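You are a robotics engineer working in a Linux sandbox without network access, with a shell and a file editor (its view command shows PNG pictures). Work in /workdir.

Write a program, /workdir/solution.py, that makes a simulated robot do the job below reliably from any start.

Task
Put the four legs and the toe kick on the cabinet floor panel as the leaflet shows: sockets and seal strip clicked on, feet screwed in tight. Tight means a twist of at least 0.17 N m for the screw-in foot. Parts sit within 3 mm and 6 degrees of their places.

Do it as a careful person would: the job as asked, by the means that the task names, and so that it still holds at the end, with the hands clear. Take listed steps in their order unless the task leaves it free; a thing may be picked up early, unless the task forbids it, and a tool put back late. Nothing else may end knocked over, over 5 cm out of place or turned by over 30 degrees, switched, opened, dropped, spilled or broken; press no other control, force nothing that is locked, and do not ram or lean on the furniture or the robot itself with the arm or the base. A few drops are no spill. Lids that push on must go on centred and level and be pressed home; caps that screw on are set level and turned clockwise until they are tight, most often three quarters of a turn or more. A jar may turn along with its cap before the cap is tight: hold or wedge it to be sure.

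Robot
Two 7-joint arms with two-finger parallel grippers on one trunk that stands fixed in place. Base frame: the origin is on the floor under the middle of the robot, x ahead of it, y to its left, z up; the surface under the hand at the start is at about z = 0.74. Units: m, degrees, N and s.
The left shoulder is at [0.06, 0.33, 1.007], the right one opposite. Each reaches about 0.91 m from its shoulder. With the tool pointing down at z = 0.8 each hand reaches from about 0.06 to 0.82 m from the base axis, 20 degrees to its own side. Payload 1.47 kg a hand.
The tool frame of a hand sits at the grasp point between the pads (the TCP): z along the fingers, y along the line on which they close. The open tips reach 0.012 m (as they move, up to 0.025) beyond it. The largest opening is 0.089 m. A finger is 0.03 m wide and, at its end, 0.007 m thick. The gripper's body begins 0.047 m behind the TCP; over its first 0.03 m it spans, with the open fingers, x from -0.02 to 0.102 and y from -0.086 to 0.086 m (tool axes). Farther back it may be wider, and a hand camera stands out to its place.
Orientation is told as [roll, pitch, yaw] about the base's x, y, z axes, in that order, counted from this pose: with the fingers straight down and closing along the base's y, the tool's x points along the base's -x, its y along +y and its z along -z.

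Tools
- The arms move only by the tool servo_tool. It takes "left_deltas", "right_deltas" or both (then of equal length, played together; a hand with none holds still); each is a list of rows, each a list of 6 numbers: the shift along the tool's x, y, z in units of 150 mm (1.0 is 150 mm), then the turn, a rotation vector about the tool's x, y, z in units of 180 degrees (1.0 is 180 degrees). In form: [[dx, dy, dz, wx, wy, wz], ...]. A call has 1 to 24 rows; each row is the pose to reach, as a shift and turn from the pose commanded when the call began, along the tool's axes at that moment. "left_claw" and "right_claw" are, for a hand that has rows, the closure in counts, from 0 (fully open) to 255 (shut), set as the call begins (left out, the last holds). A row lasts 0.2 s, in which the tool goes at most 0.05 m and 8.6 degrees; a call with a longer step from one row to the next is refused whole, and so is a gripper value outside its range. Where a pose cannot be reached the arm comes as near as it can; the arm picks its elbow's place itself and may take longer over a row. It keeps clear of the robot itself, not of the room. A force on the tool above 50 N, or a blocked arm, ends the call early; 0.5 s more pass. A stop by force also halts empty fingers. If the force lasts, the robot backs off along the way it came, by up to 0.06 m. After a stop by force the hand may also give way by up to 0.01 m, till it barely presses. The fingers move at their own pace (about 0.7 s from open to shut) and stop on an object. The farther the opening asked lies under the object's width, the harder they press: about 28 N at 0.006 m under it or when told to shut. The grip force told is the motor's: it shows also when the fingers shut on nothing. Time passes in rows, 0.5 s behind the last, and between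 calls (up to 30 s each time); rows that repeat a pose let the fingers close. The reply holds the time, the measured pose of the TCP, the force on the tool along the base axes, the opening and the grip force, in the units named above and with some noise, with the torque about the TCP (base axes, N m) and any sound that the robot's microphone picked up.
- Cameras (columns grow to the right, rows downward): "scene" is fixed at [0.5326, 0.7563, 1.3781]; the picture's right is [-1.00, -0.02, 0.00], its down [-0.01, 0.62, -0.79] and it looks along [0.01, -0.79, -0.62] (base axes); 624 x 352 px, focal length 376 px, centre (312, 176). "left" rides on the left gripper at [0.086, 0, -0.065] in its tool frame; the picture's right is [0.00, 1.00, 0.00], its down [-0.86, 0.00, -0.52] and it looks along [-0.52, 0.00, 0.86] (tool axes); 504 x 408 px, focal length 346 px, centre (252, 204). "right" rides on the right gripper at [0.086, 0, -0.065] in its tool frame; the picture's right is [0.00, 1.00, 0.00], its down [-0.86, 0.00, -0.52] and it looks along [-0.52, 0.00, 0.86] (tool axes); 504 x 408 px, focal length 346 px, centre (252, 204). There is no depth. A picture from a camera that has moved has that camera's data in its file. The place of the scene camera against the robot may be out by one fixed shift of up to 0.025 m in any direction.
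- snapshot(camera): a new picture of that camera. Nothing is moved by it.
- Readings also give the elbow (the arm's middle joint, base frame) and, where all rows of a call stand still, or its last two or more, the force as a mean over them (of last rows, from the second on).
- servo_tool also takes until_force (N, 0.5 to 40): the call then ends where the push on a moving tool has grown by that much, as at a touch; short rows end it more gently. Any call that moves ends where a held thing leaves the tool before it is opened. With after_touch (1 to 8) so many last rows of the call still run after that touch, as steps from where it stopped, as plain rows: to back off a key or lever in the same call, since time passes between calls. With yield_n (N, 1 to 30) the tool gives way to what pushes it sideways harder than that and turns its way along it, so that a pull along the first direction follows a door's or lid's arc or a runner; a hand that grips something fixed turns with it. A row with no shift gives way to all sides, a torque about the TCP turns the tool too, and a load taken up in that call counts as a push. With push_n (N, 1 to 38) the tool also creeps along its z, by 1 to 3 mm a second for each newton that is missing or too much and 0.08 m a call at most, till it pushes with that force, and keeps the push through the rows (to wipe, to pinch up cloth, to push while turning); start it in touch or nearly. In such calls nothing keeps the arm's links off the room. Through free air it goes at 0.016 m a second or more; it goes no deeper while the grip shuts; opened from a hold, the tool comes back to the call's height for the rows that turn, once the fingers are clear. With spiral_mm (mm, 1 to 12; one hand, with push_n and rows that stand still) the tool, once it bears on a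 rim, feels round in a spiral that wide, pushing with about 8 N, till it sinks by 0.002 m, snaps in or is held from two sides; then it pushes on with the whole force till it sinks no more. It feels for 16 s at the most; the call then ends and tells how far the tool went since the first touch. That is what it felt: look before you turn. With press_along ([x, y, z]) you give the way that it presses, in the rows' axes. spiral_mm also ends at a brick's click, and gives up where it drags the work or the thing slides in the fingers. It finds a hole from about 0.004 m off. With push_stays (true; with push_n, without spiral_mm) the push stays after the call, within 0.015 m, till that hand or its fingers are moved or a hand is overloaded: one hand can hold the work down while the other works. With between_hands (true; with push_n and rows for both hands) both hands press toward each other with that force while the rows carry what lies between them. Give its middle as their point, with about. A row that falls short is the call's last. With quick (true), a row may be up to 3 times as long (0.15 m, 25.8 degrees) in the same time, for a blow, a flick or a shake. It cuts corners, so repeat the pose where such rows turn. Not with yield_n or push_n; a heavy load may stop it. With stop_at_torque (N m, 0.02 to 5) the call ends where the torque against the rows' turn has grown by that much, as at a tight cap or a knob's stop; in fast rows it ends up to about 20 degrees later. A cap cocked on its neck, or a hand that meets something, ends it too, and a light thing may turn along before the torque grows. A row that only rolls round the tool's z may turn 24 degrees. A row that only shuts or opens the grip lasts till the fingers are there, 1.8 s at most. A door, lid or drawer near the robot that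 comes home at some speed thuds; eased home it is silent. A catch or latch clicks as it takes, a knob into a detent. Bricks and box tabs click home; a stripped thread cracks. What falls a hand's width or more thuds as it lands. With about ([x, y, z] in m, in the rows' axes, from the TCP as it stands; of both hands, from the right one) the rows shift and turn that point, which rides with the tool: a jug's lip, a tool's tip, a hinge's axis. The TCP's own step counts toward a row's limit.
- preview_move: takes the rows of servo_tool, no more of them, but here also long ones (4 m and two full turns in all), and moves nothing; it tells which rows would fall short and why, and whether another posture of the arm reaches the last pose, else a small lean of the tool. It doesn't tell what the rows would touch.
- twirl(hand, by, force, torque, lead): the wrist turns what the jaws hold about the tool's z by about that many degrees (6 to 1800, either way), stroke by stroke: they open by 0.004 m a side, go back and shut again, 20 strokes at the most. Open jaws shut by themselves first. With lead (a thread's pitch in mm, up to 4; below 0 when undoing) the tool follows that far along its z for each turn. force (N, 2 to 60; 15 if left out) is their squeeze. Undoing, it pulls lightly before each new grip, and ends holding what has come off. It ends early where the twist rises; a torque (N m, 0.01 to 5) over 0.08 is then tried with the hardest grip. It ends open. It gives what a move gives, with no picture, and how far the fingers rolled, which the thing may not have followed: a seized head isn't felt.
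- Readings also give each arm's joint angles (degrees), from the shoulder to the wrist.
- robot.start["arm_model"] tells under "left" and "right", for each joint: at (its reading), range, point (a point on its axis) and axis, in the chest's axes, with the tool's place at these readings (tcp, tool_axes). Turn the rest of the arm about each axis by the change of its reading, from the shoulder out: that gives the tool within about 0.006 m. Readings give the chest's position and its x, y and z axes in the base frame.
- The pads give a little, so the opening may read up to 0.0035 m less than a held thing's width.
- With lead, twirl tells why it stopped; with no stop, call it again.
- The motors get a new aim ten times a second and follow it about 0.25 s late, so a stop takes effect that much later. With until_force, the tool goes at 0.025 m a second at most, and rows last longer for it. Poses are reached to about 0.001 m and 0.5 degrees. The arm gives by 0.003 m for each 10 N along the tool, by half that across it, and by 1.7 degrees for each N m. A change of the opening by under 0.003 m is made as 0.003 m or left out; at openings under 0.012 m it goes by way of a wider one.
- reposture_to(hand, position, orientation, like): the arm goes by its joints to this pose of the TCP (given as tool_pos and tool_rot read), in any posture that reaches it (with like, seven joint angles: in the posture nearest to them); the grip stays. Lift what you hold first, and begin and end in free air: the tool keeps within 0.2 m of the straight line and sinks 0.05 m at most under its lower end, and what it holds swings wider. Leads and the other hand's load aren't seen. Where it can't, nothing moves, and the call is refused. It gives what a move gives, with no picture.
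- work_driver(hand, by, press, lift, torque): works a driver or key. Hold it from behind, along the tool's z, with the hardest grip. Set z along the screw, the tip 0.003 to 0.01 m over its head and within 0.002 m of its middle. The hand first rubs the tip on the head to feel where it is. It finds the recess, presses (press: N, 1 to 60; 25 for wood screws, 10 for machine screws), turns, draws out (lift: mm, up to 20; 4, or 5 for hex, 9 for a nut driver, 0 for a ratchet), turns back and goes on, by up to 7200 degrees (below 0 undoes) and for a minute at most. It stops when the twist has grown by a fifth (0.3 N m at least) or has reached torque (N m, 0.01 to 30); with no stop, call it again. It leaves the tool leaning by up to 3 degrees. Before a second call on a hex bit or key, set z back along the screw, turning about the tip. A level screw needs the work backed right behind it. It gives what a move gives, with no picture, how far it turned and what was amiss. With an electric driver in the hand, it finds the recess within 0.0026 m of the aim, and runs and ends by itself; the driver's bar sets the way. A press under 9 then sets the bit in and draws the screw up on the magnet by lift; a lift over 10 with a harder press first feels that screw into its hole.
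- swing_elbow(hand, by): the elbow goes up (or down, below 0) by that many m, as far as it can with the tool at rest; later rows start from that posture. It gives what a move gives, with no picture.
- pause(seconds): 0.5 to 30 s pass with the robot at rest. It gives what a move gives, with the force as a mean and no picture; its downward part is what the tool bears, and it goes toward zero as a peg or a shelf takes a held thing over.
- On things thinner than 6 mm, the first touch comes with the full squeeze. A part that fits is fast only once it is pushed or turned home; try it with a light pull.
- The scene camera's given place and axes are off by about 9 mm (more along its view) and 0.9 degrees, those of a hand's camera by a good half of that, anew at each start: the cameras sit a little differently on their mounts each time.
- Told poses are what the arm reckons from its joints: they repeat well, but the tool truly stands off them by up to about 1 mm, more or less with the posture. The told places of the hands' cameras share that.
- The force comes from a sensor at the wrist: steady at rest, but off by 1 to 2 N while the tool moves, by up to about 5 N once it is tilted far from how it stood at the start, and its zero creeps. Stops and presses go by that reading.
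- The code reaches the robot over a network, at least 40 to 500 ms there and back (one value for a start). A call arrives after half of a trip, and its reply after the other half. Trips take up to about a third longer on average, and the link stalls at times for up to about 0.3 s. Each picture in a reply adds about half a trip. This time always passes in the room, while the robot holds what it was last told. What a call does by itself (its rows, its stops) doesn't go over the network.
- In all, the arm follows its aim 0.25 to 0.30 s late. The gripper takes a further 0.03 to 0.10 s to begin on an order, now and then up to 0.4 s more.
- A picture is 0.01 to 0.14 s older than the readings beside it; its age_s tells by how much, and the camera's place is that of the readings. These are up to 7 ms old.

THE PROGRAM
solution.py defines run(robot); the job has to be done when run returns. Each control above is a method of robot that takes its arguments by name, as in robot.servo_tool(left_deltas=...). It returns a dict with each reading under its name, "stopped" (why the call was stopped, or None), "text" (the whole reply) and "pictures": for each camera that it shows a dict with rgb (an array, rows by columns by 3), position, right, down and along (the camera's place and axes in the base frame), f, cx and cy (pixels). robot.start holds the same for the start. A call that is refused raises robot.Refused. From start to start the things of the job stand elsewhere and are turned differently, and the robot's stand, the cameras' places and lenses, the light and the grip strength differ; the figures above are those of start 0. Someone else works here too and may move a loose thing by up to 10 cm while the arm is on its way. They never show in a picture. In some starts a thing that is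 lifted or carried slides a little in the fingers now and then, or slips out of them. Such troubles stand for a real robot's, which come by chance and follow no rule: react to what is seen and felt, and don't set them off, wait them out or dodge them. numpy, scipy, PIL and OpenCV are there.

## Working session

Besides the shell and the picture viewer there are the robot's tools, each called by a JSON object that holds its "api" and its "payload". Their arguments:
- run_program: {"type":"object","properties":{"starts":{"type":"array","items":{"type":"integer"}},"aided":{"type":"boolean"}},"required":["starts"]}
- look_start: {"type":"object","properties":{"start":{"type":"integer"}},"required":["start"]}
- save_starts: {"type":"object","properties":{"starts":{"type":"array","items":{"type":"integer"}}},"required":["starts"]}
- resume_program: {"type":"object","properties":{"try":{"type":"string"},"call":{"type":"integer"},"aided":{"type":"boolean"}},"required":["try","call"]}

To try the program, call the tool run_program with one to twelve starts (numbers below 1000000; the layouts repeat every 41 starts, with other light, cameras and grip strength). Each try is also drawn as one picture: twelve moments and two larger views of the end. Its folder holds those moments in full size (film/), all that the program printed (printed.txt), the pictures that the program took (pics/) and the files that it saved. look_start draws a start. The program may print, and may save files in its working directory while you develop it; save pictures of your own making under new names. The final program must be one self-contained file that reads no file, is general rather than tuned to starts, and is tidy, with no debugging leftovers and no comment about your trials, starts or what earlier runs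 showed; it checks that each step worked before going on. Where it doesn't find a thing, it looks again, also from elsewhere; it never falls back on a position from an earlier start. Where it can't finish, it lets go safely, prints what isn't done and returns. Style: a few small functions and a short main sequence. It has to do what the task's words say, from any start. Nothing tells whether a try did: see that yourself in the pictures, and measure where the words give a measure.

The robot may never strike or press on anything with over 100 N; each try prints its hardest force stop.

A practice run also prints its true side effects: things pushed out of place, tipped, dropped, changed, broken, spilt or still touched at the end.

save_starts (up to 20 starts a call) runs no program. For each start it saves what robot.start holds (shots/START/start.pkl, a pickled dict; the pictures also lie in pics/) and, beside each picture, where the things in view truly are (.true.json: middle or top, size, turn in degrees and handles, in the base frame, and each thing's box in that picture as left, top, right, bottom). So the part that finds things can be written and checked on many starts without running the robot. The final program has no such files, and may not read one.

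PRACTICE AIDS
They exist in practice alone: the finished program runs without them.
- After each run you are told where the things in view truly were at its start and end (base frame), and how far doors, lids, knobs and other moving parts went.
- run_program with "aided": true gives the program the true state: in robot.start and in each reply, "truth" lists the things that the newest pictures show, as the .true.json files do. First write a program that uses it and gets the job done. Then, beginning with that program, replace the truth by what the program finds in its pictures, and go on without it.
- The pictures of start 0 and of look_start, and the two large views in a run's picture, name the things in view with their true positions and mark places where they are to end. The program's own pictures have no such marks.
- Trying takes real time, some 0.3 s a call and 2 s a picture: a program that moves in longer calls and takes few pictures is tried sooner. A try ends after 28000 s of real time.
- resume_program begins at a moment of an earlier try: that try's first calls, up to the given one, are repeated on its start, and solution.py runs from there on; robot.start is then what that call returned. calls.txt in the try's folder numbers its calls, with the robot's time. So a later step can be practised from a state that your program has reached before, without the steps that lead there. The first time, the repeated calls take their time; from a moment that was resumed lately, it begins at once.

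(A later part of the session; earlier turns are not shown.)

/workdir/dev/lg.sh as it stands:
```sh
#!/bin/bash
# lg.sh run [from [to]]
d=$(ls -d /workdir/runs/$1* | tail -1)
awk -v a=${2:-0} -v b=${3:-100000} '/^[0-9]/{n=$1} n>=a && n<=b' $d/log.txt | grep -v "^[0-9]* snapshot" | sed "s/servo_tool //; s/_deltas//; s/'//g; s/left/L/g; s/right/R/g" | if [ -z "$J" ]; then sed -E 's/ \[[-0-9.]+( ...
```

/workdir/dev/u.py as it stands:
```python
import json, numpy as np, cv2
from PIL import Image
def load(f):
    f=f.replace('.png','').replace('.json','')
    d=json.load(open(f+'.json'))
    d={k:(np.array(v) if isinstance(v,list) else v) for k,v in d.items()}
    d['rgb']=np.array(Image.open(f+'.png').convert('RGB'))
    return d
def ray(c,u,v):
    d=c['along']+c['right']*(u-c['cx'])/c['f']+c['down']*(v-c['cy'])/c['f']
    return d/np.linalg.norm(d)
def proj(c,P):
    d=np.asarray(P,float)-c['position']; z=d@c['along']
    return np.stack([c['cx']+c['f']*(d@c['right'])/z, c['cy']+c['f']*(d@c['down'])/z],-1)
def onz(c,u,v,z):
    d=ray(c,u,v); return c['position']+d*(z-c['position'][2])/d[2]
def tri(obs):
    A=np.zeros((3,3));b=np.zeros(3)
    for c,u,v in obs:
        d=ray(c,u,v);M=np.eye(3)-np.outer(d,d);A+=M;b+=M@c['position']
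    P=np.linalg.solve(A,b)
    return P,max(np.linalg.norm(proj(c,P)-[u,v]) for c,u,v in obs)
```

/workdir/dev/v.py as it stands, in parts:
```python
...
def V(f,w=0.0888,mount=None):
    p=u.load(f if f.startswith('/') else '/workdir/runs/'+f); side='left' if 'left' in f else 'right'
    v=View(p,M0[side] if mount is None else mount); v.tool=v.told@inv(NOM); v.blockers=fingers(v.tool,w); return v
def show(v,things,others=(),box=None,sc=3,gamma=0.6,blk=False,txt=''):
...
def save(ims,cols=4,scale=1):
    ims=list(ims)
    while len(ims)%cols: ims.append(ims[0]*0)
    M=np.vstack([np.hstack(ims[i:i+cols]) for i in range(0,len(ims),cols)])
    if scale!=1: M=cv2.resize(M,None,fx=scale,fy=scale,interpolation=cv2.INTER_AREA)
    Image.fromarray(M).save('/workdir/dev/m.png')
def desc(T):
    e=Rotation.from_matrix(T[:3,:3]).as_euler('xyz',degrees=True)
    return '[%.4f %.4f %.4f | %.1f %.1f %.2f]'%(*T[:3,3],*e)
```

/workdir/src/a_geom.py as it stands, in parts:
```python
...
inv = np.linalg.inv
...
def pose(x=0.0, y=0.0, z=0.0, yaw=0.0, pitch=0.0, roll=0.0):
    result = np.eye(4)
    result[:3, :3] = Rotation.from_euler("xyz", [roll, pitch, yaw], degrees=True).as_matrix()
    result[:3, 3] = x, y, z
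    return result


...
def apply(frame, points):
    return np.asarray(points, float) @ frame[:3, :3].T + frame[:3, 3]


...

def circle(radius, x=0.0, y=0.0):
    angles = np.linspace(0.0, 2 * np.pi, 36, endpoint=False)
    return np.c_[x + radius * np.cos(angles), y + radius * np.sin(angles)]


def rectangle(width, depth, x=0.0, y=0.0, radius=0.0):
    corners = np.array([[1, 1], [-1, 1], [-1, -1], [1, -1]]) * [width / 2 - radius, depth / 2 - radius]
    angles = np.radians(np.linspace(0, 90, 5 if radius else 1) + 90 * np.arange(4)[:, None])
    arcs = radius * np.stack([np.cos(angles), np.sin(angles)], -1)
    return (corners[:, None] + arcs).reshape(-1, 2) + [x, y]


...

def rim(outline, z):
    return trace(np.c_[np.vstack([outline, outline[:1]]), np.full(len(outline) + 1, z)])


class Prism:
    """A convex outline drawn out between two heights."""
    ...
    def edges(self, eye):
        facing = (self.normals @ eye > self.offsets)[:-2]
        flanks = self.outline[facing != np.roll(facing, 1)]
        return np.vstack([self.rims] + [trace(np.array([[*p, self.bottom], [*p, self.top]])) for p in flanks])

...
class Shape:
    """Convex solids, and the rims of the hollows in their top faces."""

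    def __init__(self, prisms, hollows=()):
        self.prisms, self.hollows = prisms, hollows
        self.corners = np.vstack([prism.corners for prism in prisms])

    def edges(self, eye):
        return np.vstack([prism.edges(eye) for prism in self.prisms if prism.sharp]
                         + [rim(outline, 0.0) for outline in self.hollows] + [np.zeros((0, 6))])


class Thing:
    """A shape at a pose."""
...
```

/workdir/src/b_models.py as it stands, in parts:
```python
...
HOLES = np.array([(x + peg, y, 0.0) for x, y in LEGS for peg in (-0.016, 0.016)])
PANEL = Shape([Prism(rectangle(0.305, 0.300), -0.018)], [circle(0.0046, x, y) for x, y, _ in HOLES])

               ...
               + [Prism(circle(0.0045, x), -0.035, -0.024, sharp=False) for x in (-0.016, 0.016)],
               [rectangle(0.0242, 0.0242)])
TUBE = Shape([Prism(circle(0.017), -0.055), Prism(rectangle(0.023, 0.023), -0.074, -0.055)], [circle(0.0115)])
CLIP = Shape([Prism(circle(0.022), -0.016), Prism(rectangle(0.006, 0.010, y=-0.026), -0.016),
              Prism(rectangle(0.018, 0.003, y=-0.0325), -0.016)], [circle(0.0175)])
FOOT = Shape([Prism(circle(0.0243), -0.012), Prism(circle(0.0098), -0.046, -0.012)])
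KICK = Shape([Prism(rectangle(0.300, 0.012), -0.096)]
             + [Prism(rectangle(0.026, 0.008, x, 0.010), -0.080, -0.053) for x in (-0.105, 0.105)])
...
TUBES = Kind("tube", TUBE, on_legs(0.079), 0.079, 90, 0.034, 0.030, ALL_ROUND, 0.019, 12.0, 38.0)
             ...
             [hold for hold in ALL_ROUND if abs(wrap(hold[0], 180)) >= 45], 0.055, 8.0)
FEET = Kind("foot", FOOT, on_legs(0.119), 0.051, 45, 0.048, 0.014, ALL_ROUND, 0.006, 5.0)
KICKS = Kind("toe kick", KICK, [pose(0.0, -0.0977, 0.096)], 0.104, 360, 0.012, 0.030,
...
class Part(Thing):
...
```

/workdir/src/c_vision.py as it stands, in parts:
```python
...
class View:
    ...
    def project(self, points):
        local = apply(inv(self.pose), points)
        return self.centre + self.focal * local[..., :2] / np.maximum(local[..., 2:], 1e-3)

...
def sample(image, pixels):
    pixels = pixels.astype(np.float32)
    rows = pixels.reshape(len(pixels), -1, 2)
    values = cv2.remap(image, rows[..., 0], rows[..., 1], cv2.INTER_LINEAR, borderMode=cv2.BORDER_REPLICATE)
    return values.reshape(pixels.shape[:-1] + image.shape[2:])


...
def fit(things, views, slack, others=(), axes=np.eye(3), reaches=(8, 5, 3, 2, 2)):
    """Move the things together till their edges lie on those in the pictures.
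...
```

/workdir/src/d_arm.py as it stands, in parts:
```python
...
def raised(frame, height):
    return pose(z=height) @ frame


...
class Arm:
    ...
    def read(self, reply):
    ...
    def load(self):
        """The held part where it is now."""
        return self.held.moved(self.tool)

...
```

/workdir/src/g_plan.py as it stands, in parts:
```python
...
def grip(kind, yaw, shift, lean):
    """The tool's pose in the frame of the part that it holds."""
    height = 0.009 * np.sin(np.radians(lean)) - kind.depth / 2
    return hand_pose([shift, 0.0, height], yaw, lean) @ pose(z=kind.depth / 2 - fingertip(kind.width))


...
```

```bash
cd /workdir; W=200 dev/lg.sh 014_start1 315 330; ls runs/014_start1/pics | tail -4; ls runs/014_start0/pics | tail -22 | grep png; grep -n "snapshot" runs/014_start0/log.txt | tail -10
```

```text
# panel [638.9 -1.5 757.9 | 0.1 0.0 -90.1] 0.86
# check tube [0.1 0.2 -0.4 | -0.0 0.0 -0.1] 0.86
# STATE 315
# ===== tube R cost 1.2 [745.4 -229.0 819.0 | 0.0 -0.0 0.3] -> [105.0 -55.0 79.0 | 0.0 0.0 0.0] lean 7
316 R_claw=0,R=17 t=665.3 | [0.7324,-0.2334,0.9138] [-0.1,6.9,-164.8] [-0.2,-1.1,0.3] [0.14,-0.02,0.04] 0.0885 >> stops so far: 1
# loose tube [-0.5 0.0 0.1 | -0.0 -0.0 0.0] 0.82
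318 R_claw=105,R=2 t=667.4 | [0.7438,-0.229,0.8546] [-0.1,6.9,-164.7] [-0.5,-0.7,0.4] [0.08,-0.07,0.04] 0.0525 >> stops so far: 1
319 until_force=6,R=9 t=670.2 | [0.7438,-0.2292,0.8134] [-0.1,6.9,-164.7] [-0.1,-0.9,0.1] [0.12,-0.02,0.04] 0.0525 >> stops so far: 1
320 R=1 t=671.4 | [0.7438,-0.2291,0.8139] [-0.1,6.9,-164.7] [-0.1,-1.1,0.0] [0.15,-0.02,0.05] 0.0525 >> stops so far: 1
321 R_claw=254,R=1 t=673.5 | [0.7436,-0.2292,0.8142] [-0.1,7.3,-164.7] [-0.3,-1.1,0.2] [0.16,-0.02,0.04] 0.0336 >> stops so far: 1
322 R=4 t=675.9 | [0.7435,-0.2295,0.8393] [-0.1,7.3,-164.7] [0.0,-0.9,-0.4] [0.12,0.02,0.04] 0.0324 >> stops so far: 1
323 R=17 t=680.3 | [0.5802,-0.0933,0.9317] [0.3,7.2,105.1] [-0.1,-0.4,-0.1] [0.06,-0.02,0.03] 0.0324 >> stops so far: 1
# held tube [0.1 0.1 -0.2 | -0.1 0.9 -1.8] [-0.0 -0.1 0.3 | -0.1 -1.0 1.8] [0.301  0.2748 0.2932 0.2812 0.2821 0.2631]
325 L=1 t=682.3 | [0.3002,0.478,1.067] [-0.1,0.1,179.8] [0.0,0.5,0.4] [-0.07,-0.03,-0.01] 0.0885 >> stops so far: 1
326 R=1 t=683.7 | [0.5797,-0.0935,0.9622] [-0.1,7.1,105.2] [-0.5,-0.8,-0.4] [0.12,-0.07,0.04] 0.0324 >> stops so far: 1
327 R=15 t=687.8 | [0.2993,-0.4779,1.0367] [0.1,0.0,179.8] [-0.1,-0.7,-0.3] [0.1,-0.03,0.02] 0.0324 >> stops so far: 1
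362_right.json
362_right.png
369_right.json
369_right.png
434_left.png
442_left.png
444_left.png
496_left.png
500_right.png
508_right.png
516_right.png
519_right.png
569_right.png
571_right.png
579_right.png
677:395 snapshot camera=left
682:397 snapshot camera=left
733:446 snapshot camera=left
741:450 snapshot camera=right
749:457 snapshot camera=right
763:465 snapshot camera=right
769:468 snapshot camera=right
819:516 snapshot camera=right
825:518 snapshot camera=right
833:525 snapshot camera=right
```

```bash
cd /workdir; cat > dev/t7.py <<'EOF'
exec(open('/workdir/dev/v.py').read())
import pickle
run='/workdir/runs/014_start0/'
st=pickle.load(open(run+'state_516.pkl','rb'))
fs=sorted(glob.glob(run+'pics/*.png'))
v=V(fs[-5],mount=st['mounts'][1]); print(fs[-5:])
top=st['panel']@pose(105e-3,0.1,0.119)
# radial profile of the foot's top rim
T,s=fit([Part(FEET,top)],[v],(0.002,0.002,0.0003,0,0,0))
print(desc(T),s)
a=np.radians(np.arange(0,360,1.)); r=np.arange(0.020,0.028,0.00005)
P=np.stack([r[None]*np.cos(a)[:,None],r[None]*np.sin(a)[:,None],0*r[None]+0*a[:,None]],-1)
im=sample(v.rgb,v.project(apply(T,P)))
g=np.abs(np.gradient(ndimage.gaussian_filter1d(im.mean(2),4,axis=1),axis=1))
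rr=r[g.argmax(1)]
print(np.round(1000*rr[::3],1))
Image.fromarray(np.uint8(cv2.resize(im.transpose(1,0,2),None,fx=3,fy=2))).save('/workdir/dev/m.png')
EOF
python3 dev/t7.py
```

```text
['/workdir/runs/014_start0/pics/516_right.png', '/workdir/runs/014_start0/pics/519_right.png', '/workdir/runs/014_start0/pics/569_right.png', '/workdir/runs/014_start0/pics/571_right.png', '/workdir/runs/014_start0/pics/579_right.png']
[0.6861 -0.1172 0.8776 | -0.0 0.0 -91.90] 0.4612676
[25.4 25.2 25.1 25.2 26.2 23.3 27.1 22.6 22.1 22.  21.8 26.2 26.5 22.8 23.1 23.2 23.2 27.2 26.6 26.2 26.3 22.1 22.2 22.6 27.2 26.8 26.1 25.4 25.2 25.4 25.7 25.8 25.9 25.5 24.9 24.7 24.4 24.2 23.7
 23.5 23.5 23.7 23.9 24.2 24.4 24.8 24.4 24.1 23.6 23.2 23.2 23.2 23.7 24.3 24.5 24.6 24.4 24.1 23.6 23.3 23.  23.2 23.7 24.2 24.5 24.6 24.4 24.  23.4 23.4 23.2 23.4 23.6 24.3 24.4 24.9 24.4 23.9
 23.4 23.1 23.2 23.5 23.5 23.9 24.5 24.5 24.4 23.9 23.4 23.1 23.  23.2 23.6 24.  24.4 24.5 24.2 24.  23.5 23.  23.  23.2 23.5 24.3 24.3 24.6 24.4 24.  23.6 23.5 23.4 23.2 23.5 23.9 24.4 24.5 24.8
 25.3 25.6 25.6]
```

View /workdir/dev/m.png

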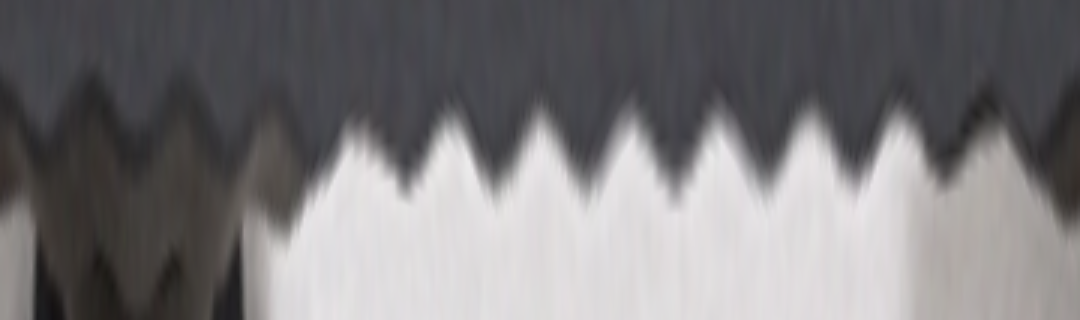

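```bash
cd /workdir; for r in 014_start0 014_start1 014_start20; do grep -n -m1 -B3 "stops so far" runs/$r/log.txt | cut -c1-330; done; grep -h ">>" runs/014*/log.txt | sed 's/.*>>//' | sed -E 's/row [0-9]+/row N/; s/\[[-0-9., ]+\]/[..]/' | sort | uniq -c | sort -rn | head -20; W=200 dev/lg.sh 014_start0 465 516
```

```text
123-# off [-0.1 -0.6 13.9 | -0.0 -0.1 -0.1]
124-76 servo_tool until_force=12.0,left_deltas=14 t=182.0 | [0.736,0.1037,0.7956] [0.1,6.1,-179.6] [-1.2,-0.2,-1.3] [-0.01,0.07,0.0] 0.0423 [20.1,56.5,-1.8,61.4,-0.6,56.3,19.8] >> row 8: TOUCH; cmd=line
125-# off [0.6 -0.6 6.0 | -0.2 -0.1 -0.1]
126:77 servo_tool until_force=38.0,left_deltas=22 t=188.0 | [0.7373,0.1035,0.7882] [0.4,8.2,-179.4] [-4.0,0.4,0.9] [0.0,0.01,-0.07] 0.0423 [20.3,55.4,-2.0,65.2,-0.9,51.5,20.4] >> heard: snap / stops so far: 1 / row 22: the arm was blocked; cmd=meas
    179  stops so far: 1
     72  row N: TOUCH; cmd=line
     28  stops so far: 1 / row N: TOUCH; cmd=line
      8  heard: snap / row N: TOUCH; cmd=line
      2  row N: the torque grew by the amount asked; cmd=meas
      2  heard: snap / stops so far: 1 / row N: TOUCH; cmd=line
      1  heard: snap / stops so far: 1 / row N: the arm was blocked; cmd=meas
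      1  heard: snap
# panel [589.0 -8.4 758.8 | -0.0 -0.0 -91.9] 0.8
# check foot [0.5 -0.6 -0.2 | 0.0 0.0 0.0] 0.47
# ----- screw R 0 120
466 R_claw=0,R=24 t=904.9 | [0.6858,-0.1161,0.9865] [-0.2,0.2,-56.0] [-1.0,0.7,-0.9] [-0.09,-0.14,0.01] 0.0884
467 R_claw=0,R=3 t=906.3 | [0.6858,-0.1159,0.9867] [-0.2,0.2,-41.2] [-0.8,0.6,-1.0] [-0.08,-0.11,0.0] 0.0884
# panel [589.0 -8.3 758.9 | 0.0 -0.0 -91.9] 0.83
469 R_claw=65,R=2 t=908.1 | [0.6859,-0.1167,0.912] [-0.1,-0.1,-41.2] [-1.1,0.5,-0.5] [-0.08,-0.14,0.0] 0.0662
470 R=1 t=909.4 | [0.6851,-0.1168,0.886] [-0.1,0.0,-41.2] [-0.9,0.4,-1.0] [-0.05,-0.12,0.0] 0.0662
471 R=1 t=910.4 | [0.6853,-0.1167,0.8863] [-0.1,0.0,-41.2] [-0.9,0.5,-0.8] [-0.06,-0.13,0.0] 0.0662
472 R_claw=254,R=1 t=912.4 | [0.6853,-0.1167,0.8864] [-0.1,0.0,-41.2] [-0.8,0.6,-0.8] [-0.07,-0.11,0.0] 0.0496
473 stop_at_torque=0.12,R=24 t=919.2 | [0.6865,-0.1164,0.8842] [-0.5,0.0,126.8] [1.7,1.0,-1.0] [-0.03,-0.47,0.03] 0.0496
474 stop_at_torque=0.12,R=6 t=921.3 | [0.6867,-0.1163,0.8837] [-0.4,0.2,78.7] [1.7,0.9,-1.0] [-0.01,-0.41,0.04] 0.0496
475 R_claw=65,R=1 t=922.6 | [0.6851,-0.1163,0.8834] [0.1,0.3,78.8] [-1.0,0.4,-1.1] [-0.06,-0.14,0.0] 0.0662
476 R=24 t=928.3 | [0.685,-0.1157,0.8834] [0.1,-0.1,-106.5] [-0.8,0.4,-1.0] [-0.04,-0.1,0.01] 0.0662
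477 R=9 t=930.9 | [0.6855,-0.1167,0.8837] [-0.1,0.1,-41.1] [-1.1,0.7,-0.9] [-0.08,-0.16,0.01] 0.0662
478 R=1 t=932.0 | [0.6854,-0.1167,0.8837] [-0.1,0.1,-41.2] [-1.1,0.8,-1.0] [-0.1,-0.15,0.01] 0.0662
479 R_claw=254,R=1 t=933.7 | [0.6855,-0.1167,0.8838] [-0.1,0.1,-41.2] [-0.9,0.8,-0.9] [-0.1,-0.13,0.01] 0.05
480 stop_at_torque=0.12,R=24 t=939.7 | [0.6859,-0.116,0.8812] [-0.4,0.0,126.8] [0.7,0.4,-0.8] [-0.07,-0.21,0.05] 0.05
481 stop_at_torque=0.12,R=6 t=941.8 | [0.686,-0.1163,0.8807] [-0.5,-0.2,79.0] [1.9,1.4,-0.9] [0.02,-0.4,0.04] 0.05
482 R_claw=65,R=1 t=943.1 | [0.6852,-0.1165,0.8808] [0.0,-0.1,79.0] [-1.2,0.6,-1.0] [-0.07,-0.17,0.0] 0.0662
483 R=24 t=948.7 | [0.6851,-0.1167,0.8806] [0.0,-0.2,-101.0] [-0.8,0.7,-0.9] [-0.08,-0.11,0.0] 0.0662
484 R=8 t=951.2 | [0.6857,-0.117,0.8803] [-0.2,0.1,-41.3] [-0.7,0.5,-1.0] [-0.04,-0.1,0.0] 0.0662
485 R=1 t=952.3 | [0.6856,-0.1168,0.8802] [-0.2,0.1,-41.4] [-1.0,0.4,-0.9] [-0.05,-0.14,0.0] 0.0662
486 R_claw=254,R=1 t=954.0 | [0.6857,-0.1167,0.8804] [-0.2,0.1,-41.4] [-0.9,0.4,-0.8] [-0.04,-0.14,0.0] 0.0492
487 stop_at_torque=0.12,R=24 t=961.7 | [0.686,-0.1167,0.8778] [-0.6,0.1,126.5] [1.8,0.6,-1.0] [-0.07,-0.39,0.04] 0.0492
488 stop_at_torque=0.12,R=6 t=963.9 | [0.6861,-0.1163,0.877] [-0.5,0.1,78.8] [1.9,-0.2,-1.1] [-0.08,-0.48,0.06] 0.0492
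489 R_claw=65,R=1 t=965.1 | [0.6851,-0.1162,0.8773] [0.0,0.2,78.5] [-0.9,0.6,-0.8] [-0.08,-0.11,0.01] 0.0659
490 R=24 t=970.7 | [0.6847,-0.1159,0.8767] [0.0,-0.1,-106.7] [-1.0,0.5,-1.0] [-0.06,-0.15,0.0] 0.0659
491 R=9 t=973.4 | [0.685,-0.1161,0.8764] [0.2,0.1,-40.8] [-1.0,0.5,-1.1] [-0.05,-0.14,0.0] 0.0659
492 R=1 t=974.4 | [0.6851,-0.1164,0.8765] [0.1,0.1,-40.9] [-1.0,0.4,-1.0] [-0.05,-0.14,0.01] 0.0659
493 R_claw=254,R=1 t=976.4 | [0.6852,-0.1163,0.8765] [0.1,0.1,-41.3] [-0.9,0.4,-1.0] [-0.05,-0.13,0.0] 0.05
494 stop_at_torque=0.12,R=24 t=984.0 | [0.6865,-0.1163,0.8738] [0.1,0.1,126.7] [0.7,1.6,-1.0] [0.06,-0.3,0.04] 0.05
495 stop_at_torque=0.12,R=6 t=986.1 | [0.6863,-0.1168,0.8733] [-0.2,0.0,78.8] [1.6,1.1,-1.0] [-0.04,-0.42,0.05] 0.05
496 R_claw=65,R=1 t=987.3 | [0.6852,-0.1168,0.8734] [0.3,0.1,78.8] [-0.8,0.7,-1.3] [-0.09,-0.1,0.01] 0.0662
497 R=24 t=993.0 | [0.685,-0.1173,0.8731] [0.0,-0.2,-106.4] [-0.9,0.7,-1.0] [-0.08,-0.13,0.02] 0.0662
498 R=9 t=995.6 | [0.6854,-0.1165,0.8733] [0.0,-0.2,-41.4] [-0.7,0.7,-0.9] [-0.09,-0.1,0.01] 0.0662
499 R=1 t=996.7 | [0.6853,-0.1165,0.8732] [0.0,-0.2,-41.0] [-0.8,0.6,-0.9] [-0.08,-0.11,0.01] 0.0662
500 R_claw=254,R=1 t=998.6 | [0.6849,-0.1167,0.873] [-0.2,0.1,-41.0] [-0.8,0.6,-0.9] [-0.04,-0.11,0.02] 0.05
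501 stop_at_torque=0.12,R=24 t=1005.1 | [0.6867,-0.1166,0.8702] [-0.2,-0.1,127.1] [0.5,0.3,-1.2] [-0.04,-0.25,0.04] 0.0496
502 stop_at_torque=0.12,R=6 t=1007.1 | [0.6866,-0.1167,0.8697] [-0.3,-0.1,78.9] [1.4,0.1,-1.1] [-0.08,-0.42,0.03] 0.0496
503 R_claw=65,R=1 t=1008.4 | [0.6855,-0.1169,0.8695] [0.2,0.0,78.9] [-1.1,0.5,-1.3] [-0.07,-0.15,0.01] 0.0662
504 R=24 t=1014.0 | [0.6856,-0.1161,0.8692] [-0.2,-0.1,-101.2] [-0.8,0.3,-1.3] [-0.04,-0.11,0.0] 0.0662
505 R=8 t=1016.6 | [0.6854,-0.1161,0.8696] [0.1,-0.2,-41.3] [-0.9,0.4,-0.8] [-0.05,-0.13,0.0] 0.0662
506 R=1 t=1017.6 | [0.6854,-0.1162,0.8698] [0.1,-0.2,-41.5] [-1.0,0.5,-1.1] [-0.06,-0.14,0.01] 0.0662
507 R_claw=254,R=1 t=1019.4 | [0.6856,-0.1162,0.8701] [-0.2,0.1,-41.5] [-0.8,0.5,-1.0] [-0.07,-0.11,0.01] 0.0492
508 stop_at_torque=0.12,R=24 t=1022.1 | [0.6857,-0.1163,0.8696] [-0.1,0.3,-88.3] [-0.6,0.7,-1.1] [-0.02,-0.06,-0.1] 0.0492 >> row 8: the torque grew by the amount asked; cmd=meas
509 R=3 t=1023.5 | [0.6857,-0.1163,0.8695] [-0.1,0.3,-91.0] [-0.9,0.4,-1.2] [-0.04,-0.15,0.01] 0.0492
510 R=3 t=1025.0 | [0.6857,-0.1163,0.8695] [-0.1,0.3,-93.5] [-0.6,0.5,-1.0] [-0.03,-0.11,0.21] 0.0492
511 R=3 t=1026.4 | [0.6857,-0.1163,0.8694] [-0.1,0.3,-96.8] [-0.6,0.4,-1.0] [-0.03,-0.1,0.24] 0.0492
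512 R=3 t=1027.8 | [0.6857,-0.1162,0.8694] [-0.1,0.3,-99.5] [-0.6,0.4,-0.9] [-0.08,-0.13,0.27] 0.0492
513 R_claw=65,R=1 t=1029.1 | [0.6858,-0.1162,0.8694] [-0.1,0.3,-100.0] [-1.0,0.5,-0.9] [-0.05,-0.14,0.0] 0.0659
514 R=1 t=1030.3 | [0.6854,-0.1166,0.8949] [-0.1,0.3,-100.0] [-0.7,0.2,-0.7] [-0.02,-0.11,0.0] 0.0659
# top [105.0 99.9 100.9 | 0.0 0.0 91.9]
515 R_claw=0,R=5 t=1032.2 | [0.6855,-0.117,0.9952] [-0.1,0.3,-100.0] [-0.8,0.5,-0.9] [-0.07,-0.12,0.02] 0.0888
# panel [589.1 -8.4 758.7 | 0.0 -0.0 -91.9] 0.81
# check foot [-0.1 0.1 -0.3 | 0.0 0.0 0.2] 0.61
# STATE 516
# ===== foot R cost 0.2 [692.1 -306.7 790.6 | -0.0 -0.0 0.0] -> [105.0 -55.0 119.0 | 0.0 0.0 -45.0] lean 0
```

```bash
cd /workdir; python3 - <<'EOF'
p='src/a_geom.py'; s=open(p).read()
s=s.replace('''def circle(radius, x=0.0, y=0.0):
    angles = np.linspace(0.0, 2 * np.pi, 36, endpoint=False)
    return np.c_[x + radius * np.cos(angles), y + radius * np.sin(angles)]
''','''def circle(radius, x=0.0, y=0.0):
    angles = np.linspace(0.0, 2 * np.pi, np.size(radius) if np.ndim(radius) else 36, endpoint=False)
    return np.c_[x + radius * np.cos(angles), y + radius * np.sin(angles)]
''')
s=s.replace('''    """Convex solids, and the rims of the hollows in their top faces."""

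    def __init__(self, prisms, hollows=()):
        self.prisms, self.hollows = prisms, hollows
''','''    """Convex solids, and further edges such as the rims of hollows."""

    def __init__(self, prisms, rims=()):
        self.prisms, self.rims = prisms, np.vstack([np.zeros((0, 6)), *rims])
''')
s=s.replace('''        return np.vstack([prism.edges(eye) for prism in self.prisms if prism.sharp]
                         + [rim(outline, 0.0) for outline in self.hollows] + [np.zeros((0, 6))])
''','''        return np.vstack([prism.edges(eye) for prism in self.prisms if prism.sharp] + [self.rims])
''')
s=s.replace("def rim(outline, z):","def rim(outline, z=0.0):")
open(p,'w').write(s)
p='src/b_models.py'; s=open(p).read()
s=s.replace("[circle(0.0046, x, y) for x, y, _ in HOLES]","[rim(circle(0.0046, x, y)) for x, y, _ in HOLES]")
s=s.replace("[rectangle(0.0242, 0.0242)])","[rim(rectangle(0.0242, 0.0242))])").replace("[circle(0.0115)])","[rim(circle(0.0115))])").replace("[circle(0.0175)])","[rim(circle(0.0175))])")
s=s.replace('''FOOT = Shape([Prism(circle(0.0243), -0.012), Prism(circle(0.0098), -0.046, -0.012)])
''','''LOBES = circle(0.0242 + 0.0008 * np.cos(np.arange(96) * np.pi / 4))
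FOOT = Shape([Prism(circle(0.0236), -0.012, sharp=False), Prism(circle(0.0098), -0.046, -0.012)],
             [rim(LOBES), rim(LOBES, -0.012)])
''')
s=s.replace("0.051, 45, 0.048, 0.014,","0.051, 30, 0.049, 0.022,")
open(p,'w').write(s)
EOF
cat > dev/t7.py <<'EOF'
exec(open('/workdir/dev/v.py').read())
import pickle
ims=[]
def test(run,state,f,side,kind,w,lean):
    st=pickle.load(open(f'/workdir/runs/{run}/state_{state}.pkl','rb'))
    v=V(f'{run}/pics/{f}_{side}.png',w=w,mount=st['mounts'][side=='right'])
    base=v.tool@inv(grip(kind,0,0,lean))
    res=[];t=time.time()
    for drop in np.arange(-0.008,0.026,0.004):
        for spin in range(0,kind.symmetry,kind.symmetry//3):
            T,s=fit([Part(kind,raised(base,-drop)@pose(yaw=spin))],[v],(0.002,0.001,0.002,0.5,3,10),axes=v.tool[:3,:3])
            res.append((s,drop,spin,T))
    res.sort(key=lambda r:-r[0]); print(f,time.time()-t)
    for r in res[:4]: print(round(r[0],2),r[1],r[2],desc(inv(base)@r[3]))
    ims.append(show(v,[Part(kind,res[0][3])]))
test('014_start1',315,369,'right',TUBES,0.033,7)
test('014_start0',516,579,'right',FEET,0.049,0)
test('014_start0',446,508,'right',FEET,0.049,0)
test('014_start0',378,434,'left',FEET,0.049,14)
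save(ims)
EOF
python3 dev/t7.py
```

```text
369 0.36453771591186523
0.81 0.02 60 [-0.0015 -0.0002 -0.0199 | -0.0 -0.6 63.94]
0.79 0.024 60 [-0.0012 -0.0002 -0.0203 | -0.1 -0.7 63.03]
0.78 0.02 30 [-0.0015 -0.0002 -0.0200 | 0.3 -0.7 33.19]
0.77 0.024 30 [-0.0012 -0.0002 -0.0203 | 0.3 -0.7 32.76]
579 0.3201925754547119
0.5 0.012 20 [0.0005 -0.0000 -0.0096 | -0.5 -2.0 14.66]
0.5 0.012 10 [0.0005 -0.0000 -0.0096 | -0.3 -2.1 14.39]
0.45 0.008 10 [0.0020 -0.0001 -0.0093 | 0.3 0.6 14.41]
0.42 0.008 20 [0.0022 -0.0002 -0.0095 | 0.4 0.5 15.24]
508 0.32039833068847656
0.62 0.008 10 [-0.0016 -0.0001 -0.0082 | -0.2 -2.2 0.18]
0.61 0.008 0 [-0.0016 -0.0001 -0.0081 | -0.0 -2.1 -0.14]
0.57 0.012 20 [-0.0013 -0.0001 -0.0086 | -1.0 -2.1 29.33]
0.57 0.008 20 [-0.0015 -0.0001 -0.0083 | -0.9 -2.0 29.31]
434 0.2823665142059326
0.81 0.012 10 [-0.0025 -0.0000 -0.0133 | 0.3 0.1 11.22]
0.77 0.016 10 [-0.0023 -0.0001 -0.0137 | 0.2 -0.3 11.27]
0.75 0.012 20 [-0.0024 0.0003 -0.0132 | -2.0 0.9 10.86]
0.71 0.02 10 [-0.0021 -0.0001 -0.0142 | 0.2 -0.9 11.33]
```

View /workdir/dev/m.png

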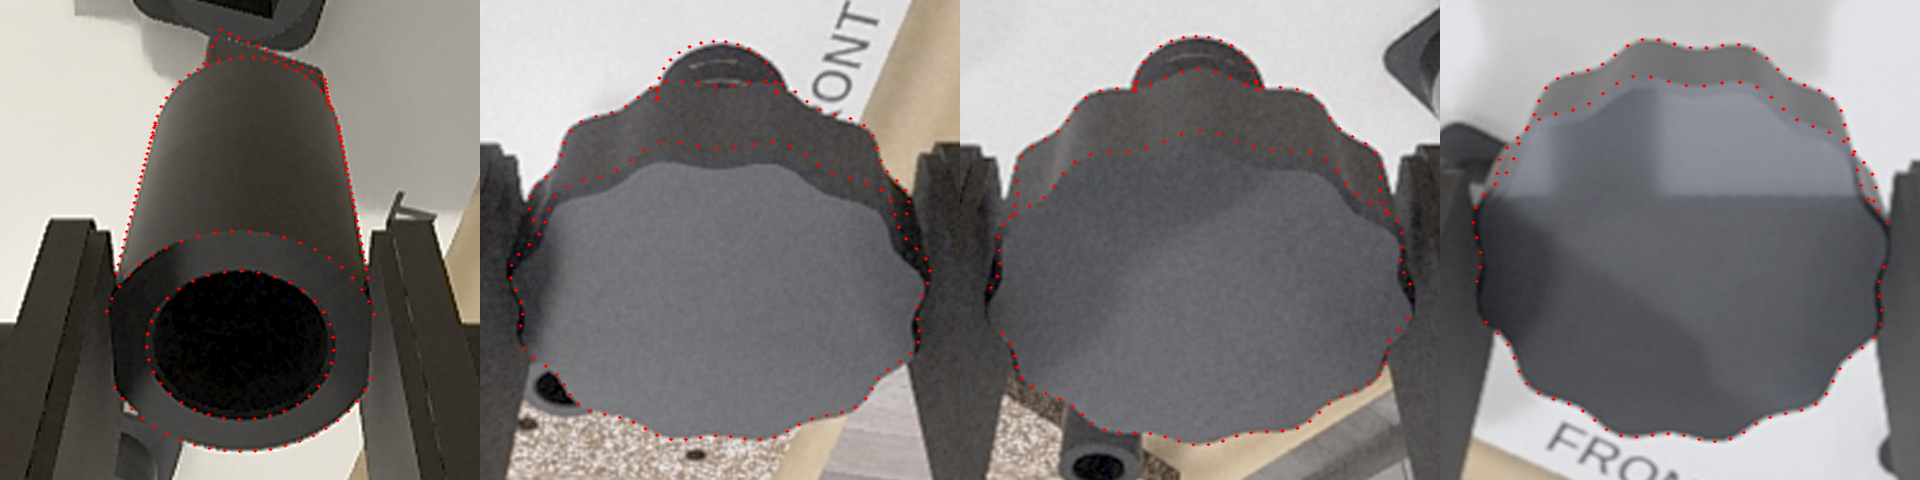

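```bash
cd /workdir; cat > dev/t7.py <<'EOF'
exec(open('/workdir/dev/v.py').read())
import pickle
data=[]
for run,state,f,side,lean in (('014_start0',516,579,'right',0),('014_start0',446,508,'right',0),('014_start0',378,434,'left',14),('014_start20',380,sorted(glob.glob('/workdir/runs/014_start20/pics/*.png'))[-1][-13:-10],'right',0)):
    st=pickle.load(open(f'/workdir/runs/{run}/state_{state}.pkl','rb'))
    v=V(f'{run}/pics/{f}_{side}.png',w=0.049,mount=st['mounts'][side=='right'])
    data.append((v,v.tool@inv(grip(FEET,0,0,lean))))
def ev(th,r,amp,sr,sl,draw=False):
    L=circle(r+amp*np.cos(np.arange(96)*np.pi/4))
    sh=Shape([Prism(circle(r-amp+0.0002),-th,sharp=False),Prism(circle(sr),-sl,-th)],[rim(L),rim(L,-th)])
    out=[];ims=[]
    for v,base in data:
        T,s=max((fit([Thing(sh,raised(base,-d)@pose(yaw=y))],[v],(0.002,0.001,0.002,0.5,3,10),axes=v.tool[:3,:3]) for d in (0.008,0.012) for y in (0,10,20)),key=lambda r:r[1])
        out.append(s)
        if draw: print(desc(inv(base)@T)); ims.append(show(v,[Thing(sh,T)]))
    print(th,r,amp,sr,sl,np.round(out,2),round(np.mean(out),3))
    if draw: save(ims)
for th in (0.013,0.0135,0.014,0.0145,0.015): ev(th,0.0242,0.0008,0.0098,0.046)
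for r,a in ((0.0243,0.0007),(0.02425,0.00075),(0.024,0.001),(0.0244,0.0006)): ev(0.014,r,a,0.0098,0.046)
for sr,sl in ((0.009,0.046),(0.0094,0.046),(0.0098,0.045),(0.0102,0.045),(0.0098,0.044)): ev(0.014,0.0242,0.0008,sr,sl)
ev(0.014,0.0242,0.0008,0.0098,0.045,True)
EOF
python3 dev/t7.py
```

```text
0.013 0.0242 0.0008 0.0098 0.046 [0.6  0.6  0.74 0.59] 0.634
0.0135 0.0242 0.0008 0.0098 0.046 [0.59 0.6  0.75 0.58] 0.63
0.014 0.0242 0.0008 0.0098 0.046 [0.59 0.61 0.71 0.62] 0.634
0.0145 0.0242 0.0008 0.0098 0.046 [0.55 0.71 0.71 0.72] 0.673
0.015 0.0242 0.0008 0.0098 0.046 [0.59 0.73 0.74 0.73] 0.698
0.014 0.0243 0.0007 0.0098 0.046 [0.56 0.6  0.74 0.62] 0.63
0.014 0.02425 0.00075 0.0098 0.046 [0.59 0.62 0.72 0.62] 0.639
0.014 0.024 0.001 0.0098 0.046 [0.54 0.54 0.69 0.59] 0.587
0.014 0.0244 0.0006 0.0098 0.046 [0.59 0.61 0.74 0.64] 0.646
0.014 0.0242 0.0008 0.009 0.046 [0.63 0.61 0.71 0.66] 0.651
0.014 0.0242 0.0008 0.0094 0.046 [0.64 0.6  0.71 0.66] 0.653
0.014 0.0242 0.0008 0.0098 0.045 [0.62 0.63 0.71 0.7 ] 0.667
0.014 0.0242 0.0008 0.0102 0.045 [0.58 0.63 0.71 0.72] 0.662
0.014 0.0242 0.0008 0.0098 0.044 [0.64 0.66 0.71 0.68] 0.673
[0.0018 0.0001 -0.0096 | 0.1 -0.0 13.98]
[-0.0004 -0.0001 -0.0083 | -0.0 0.0 0.34]
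[-0.0015 0.0003 -0.0135 | -1.6 2.5 10.82]
[0.0018 -0.0002 -0.0091 | 0.0 0.8 9.61]
0.014 0.0242 0.0008 0.0098 0.045 [0.62 0.63 0.71 0.7 ] 0.667
```

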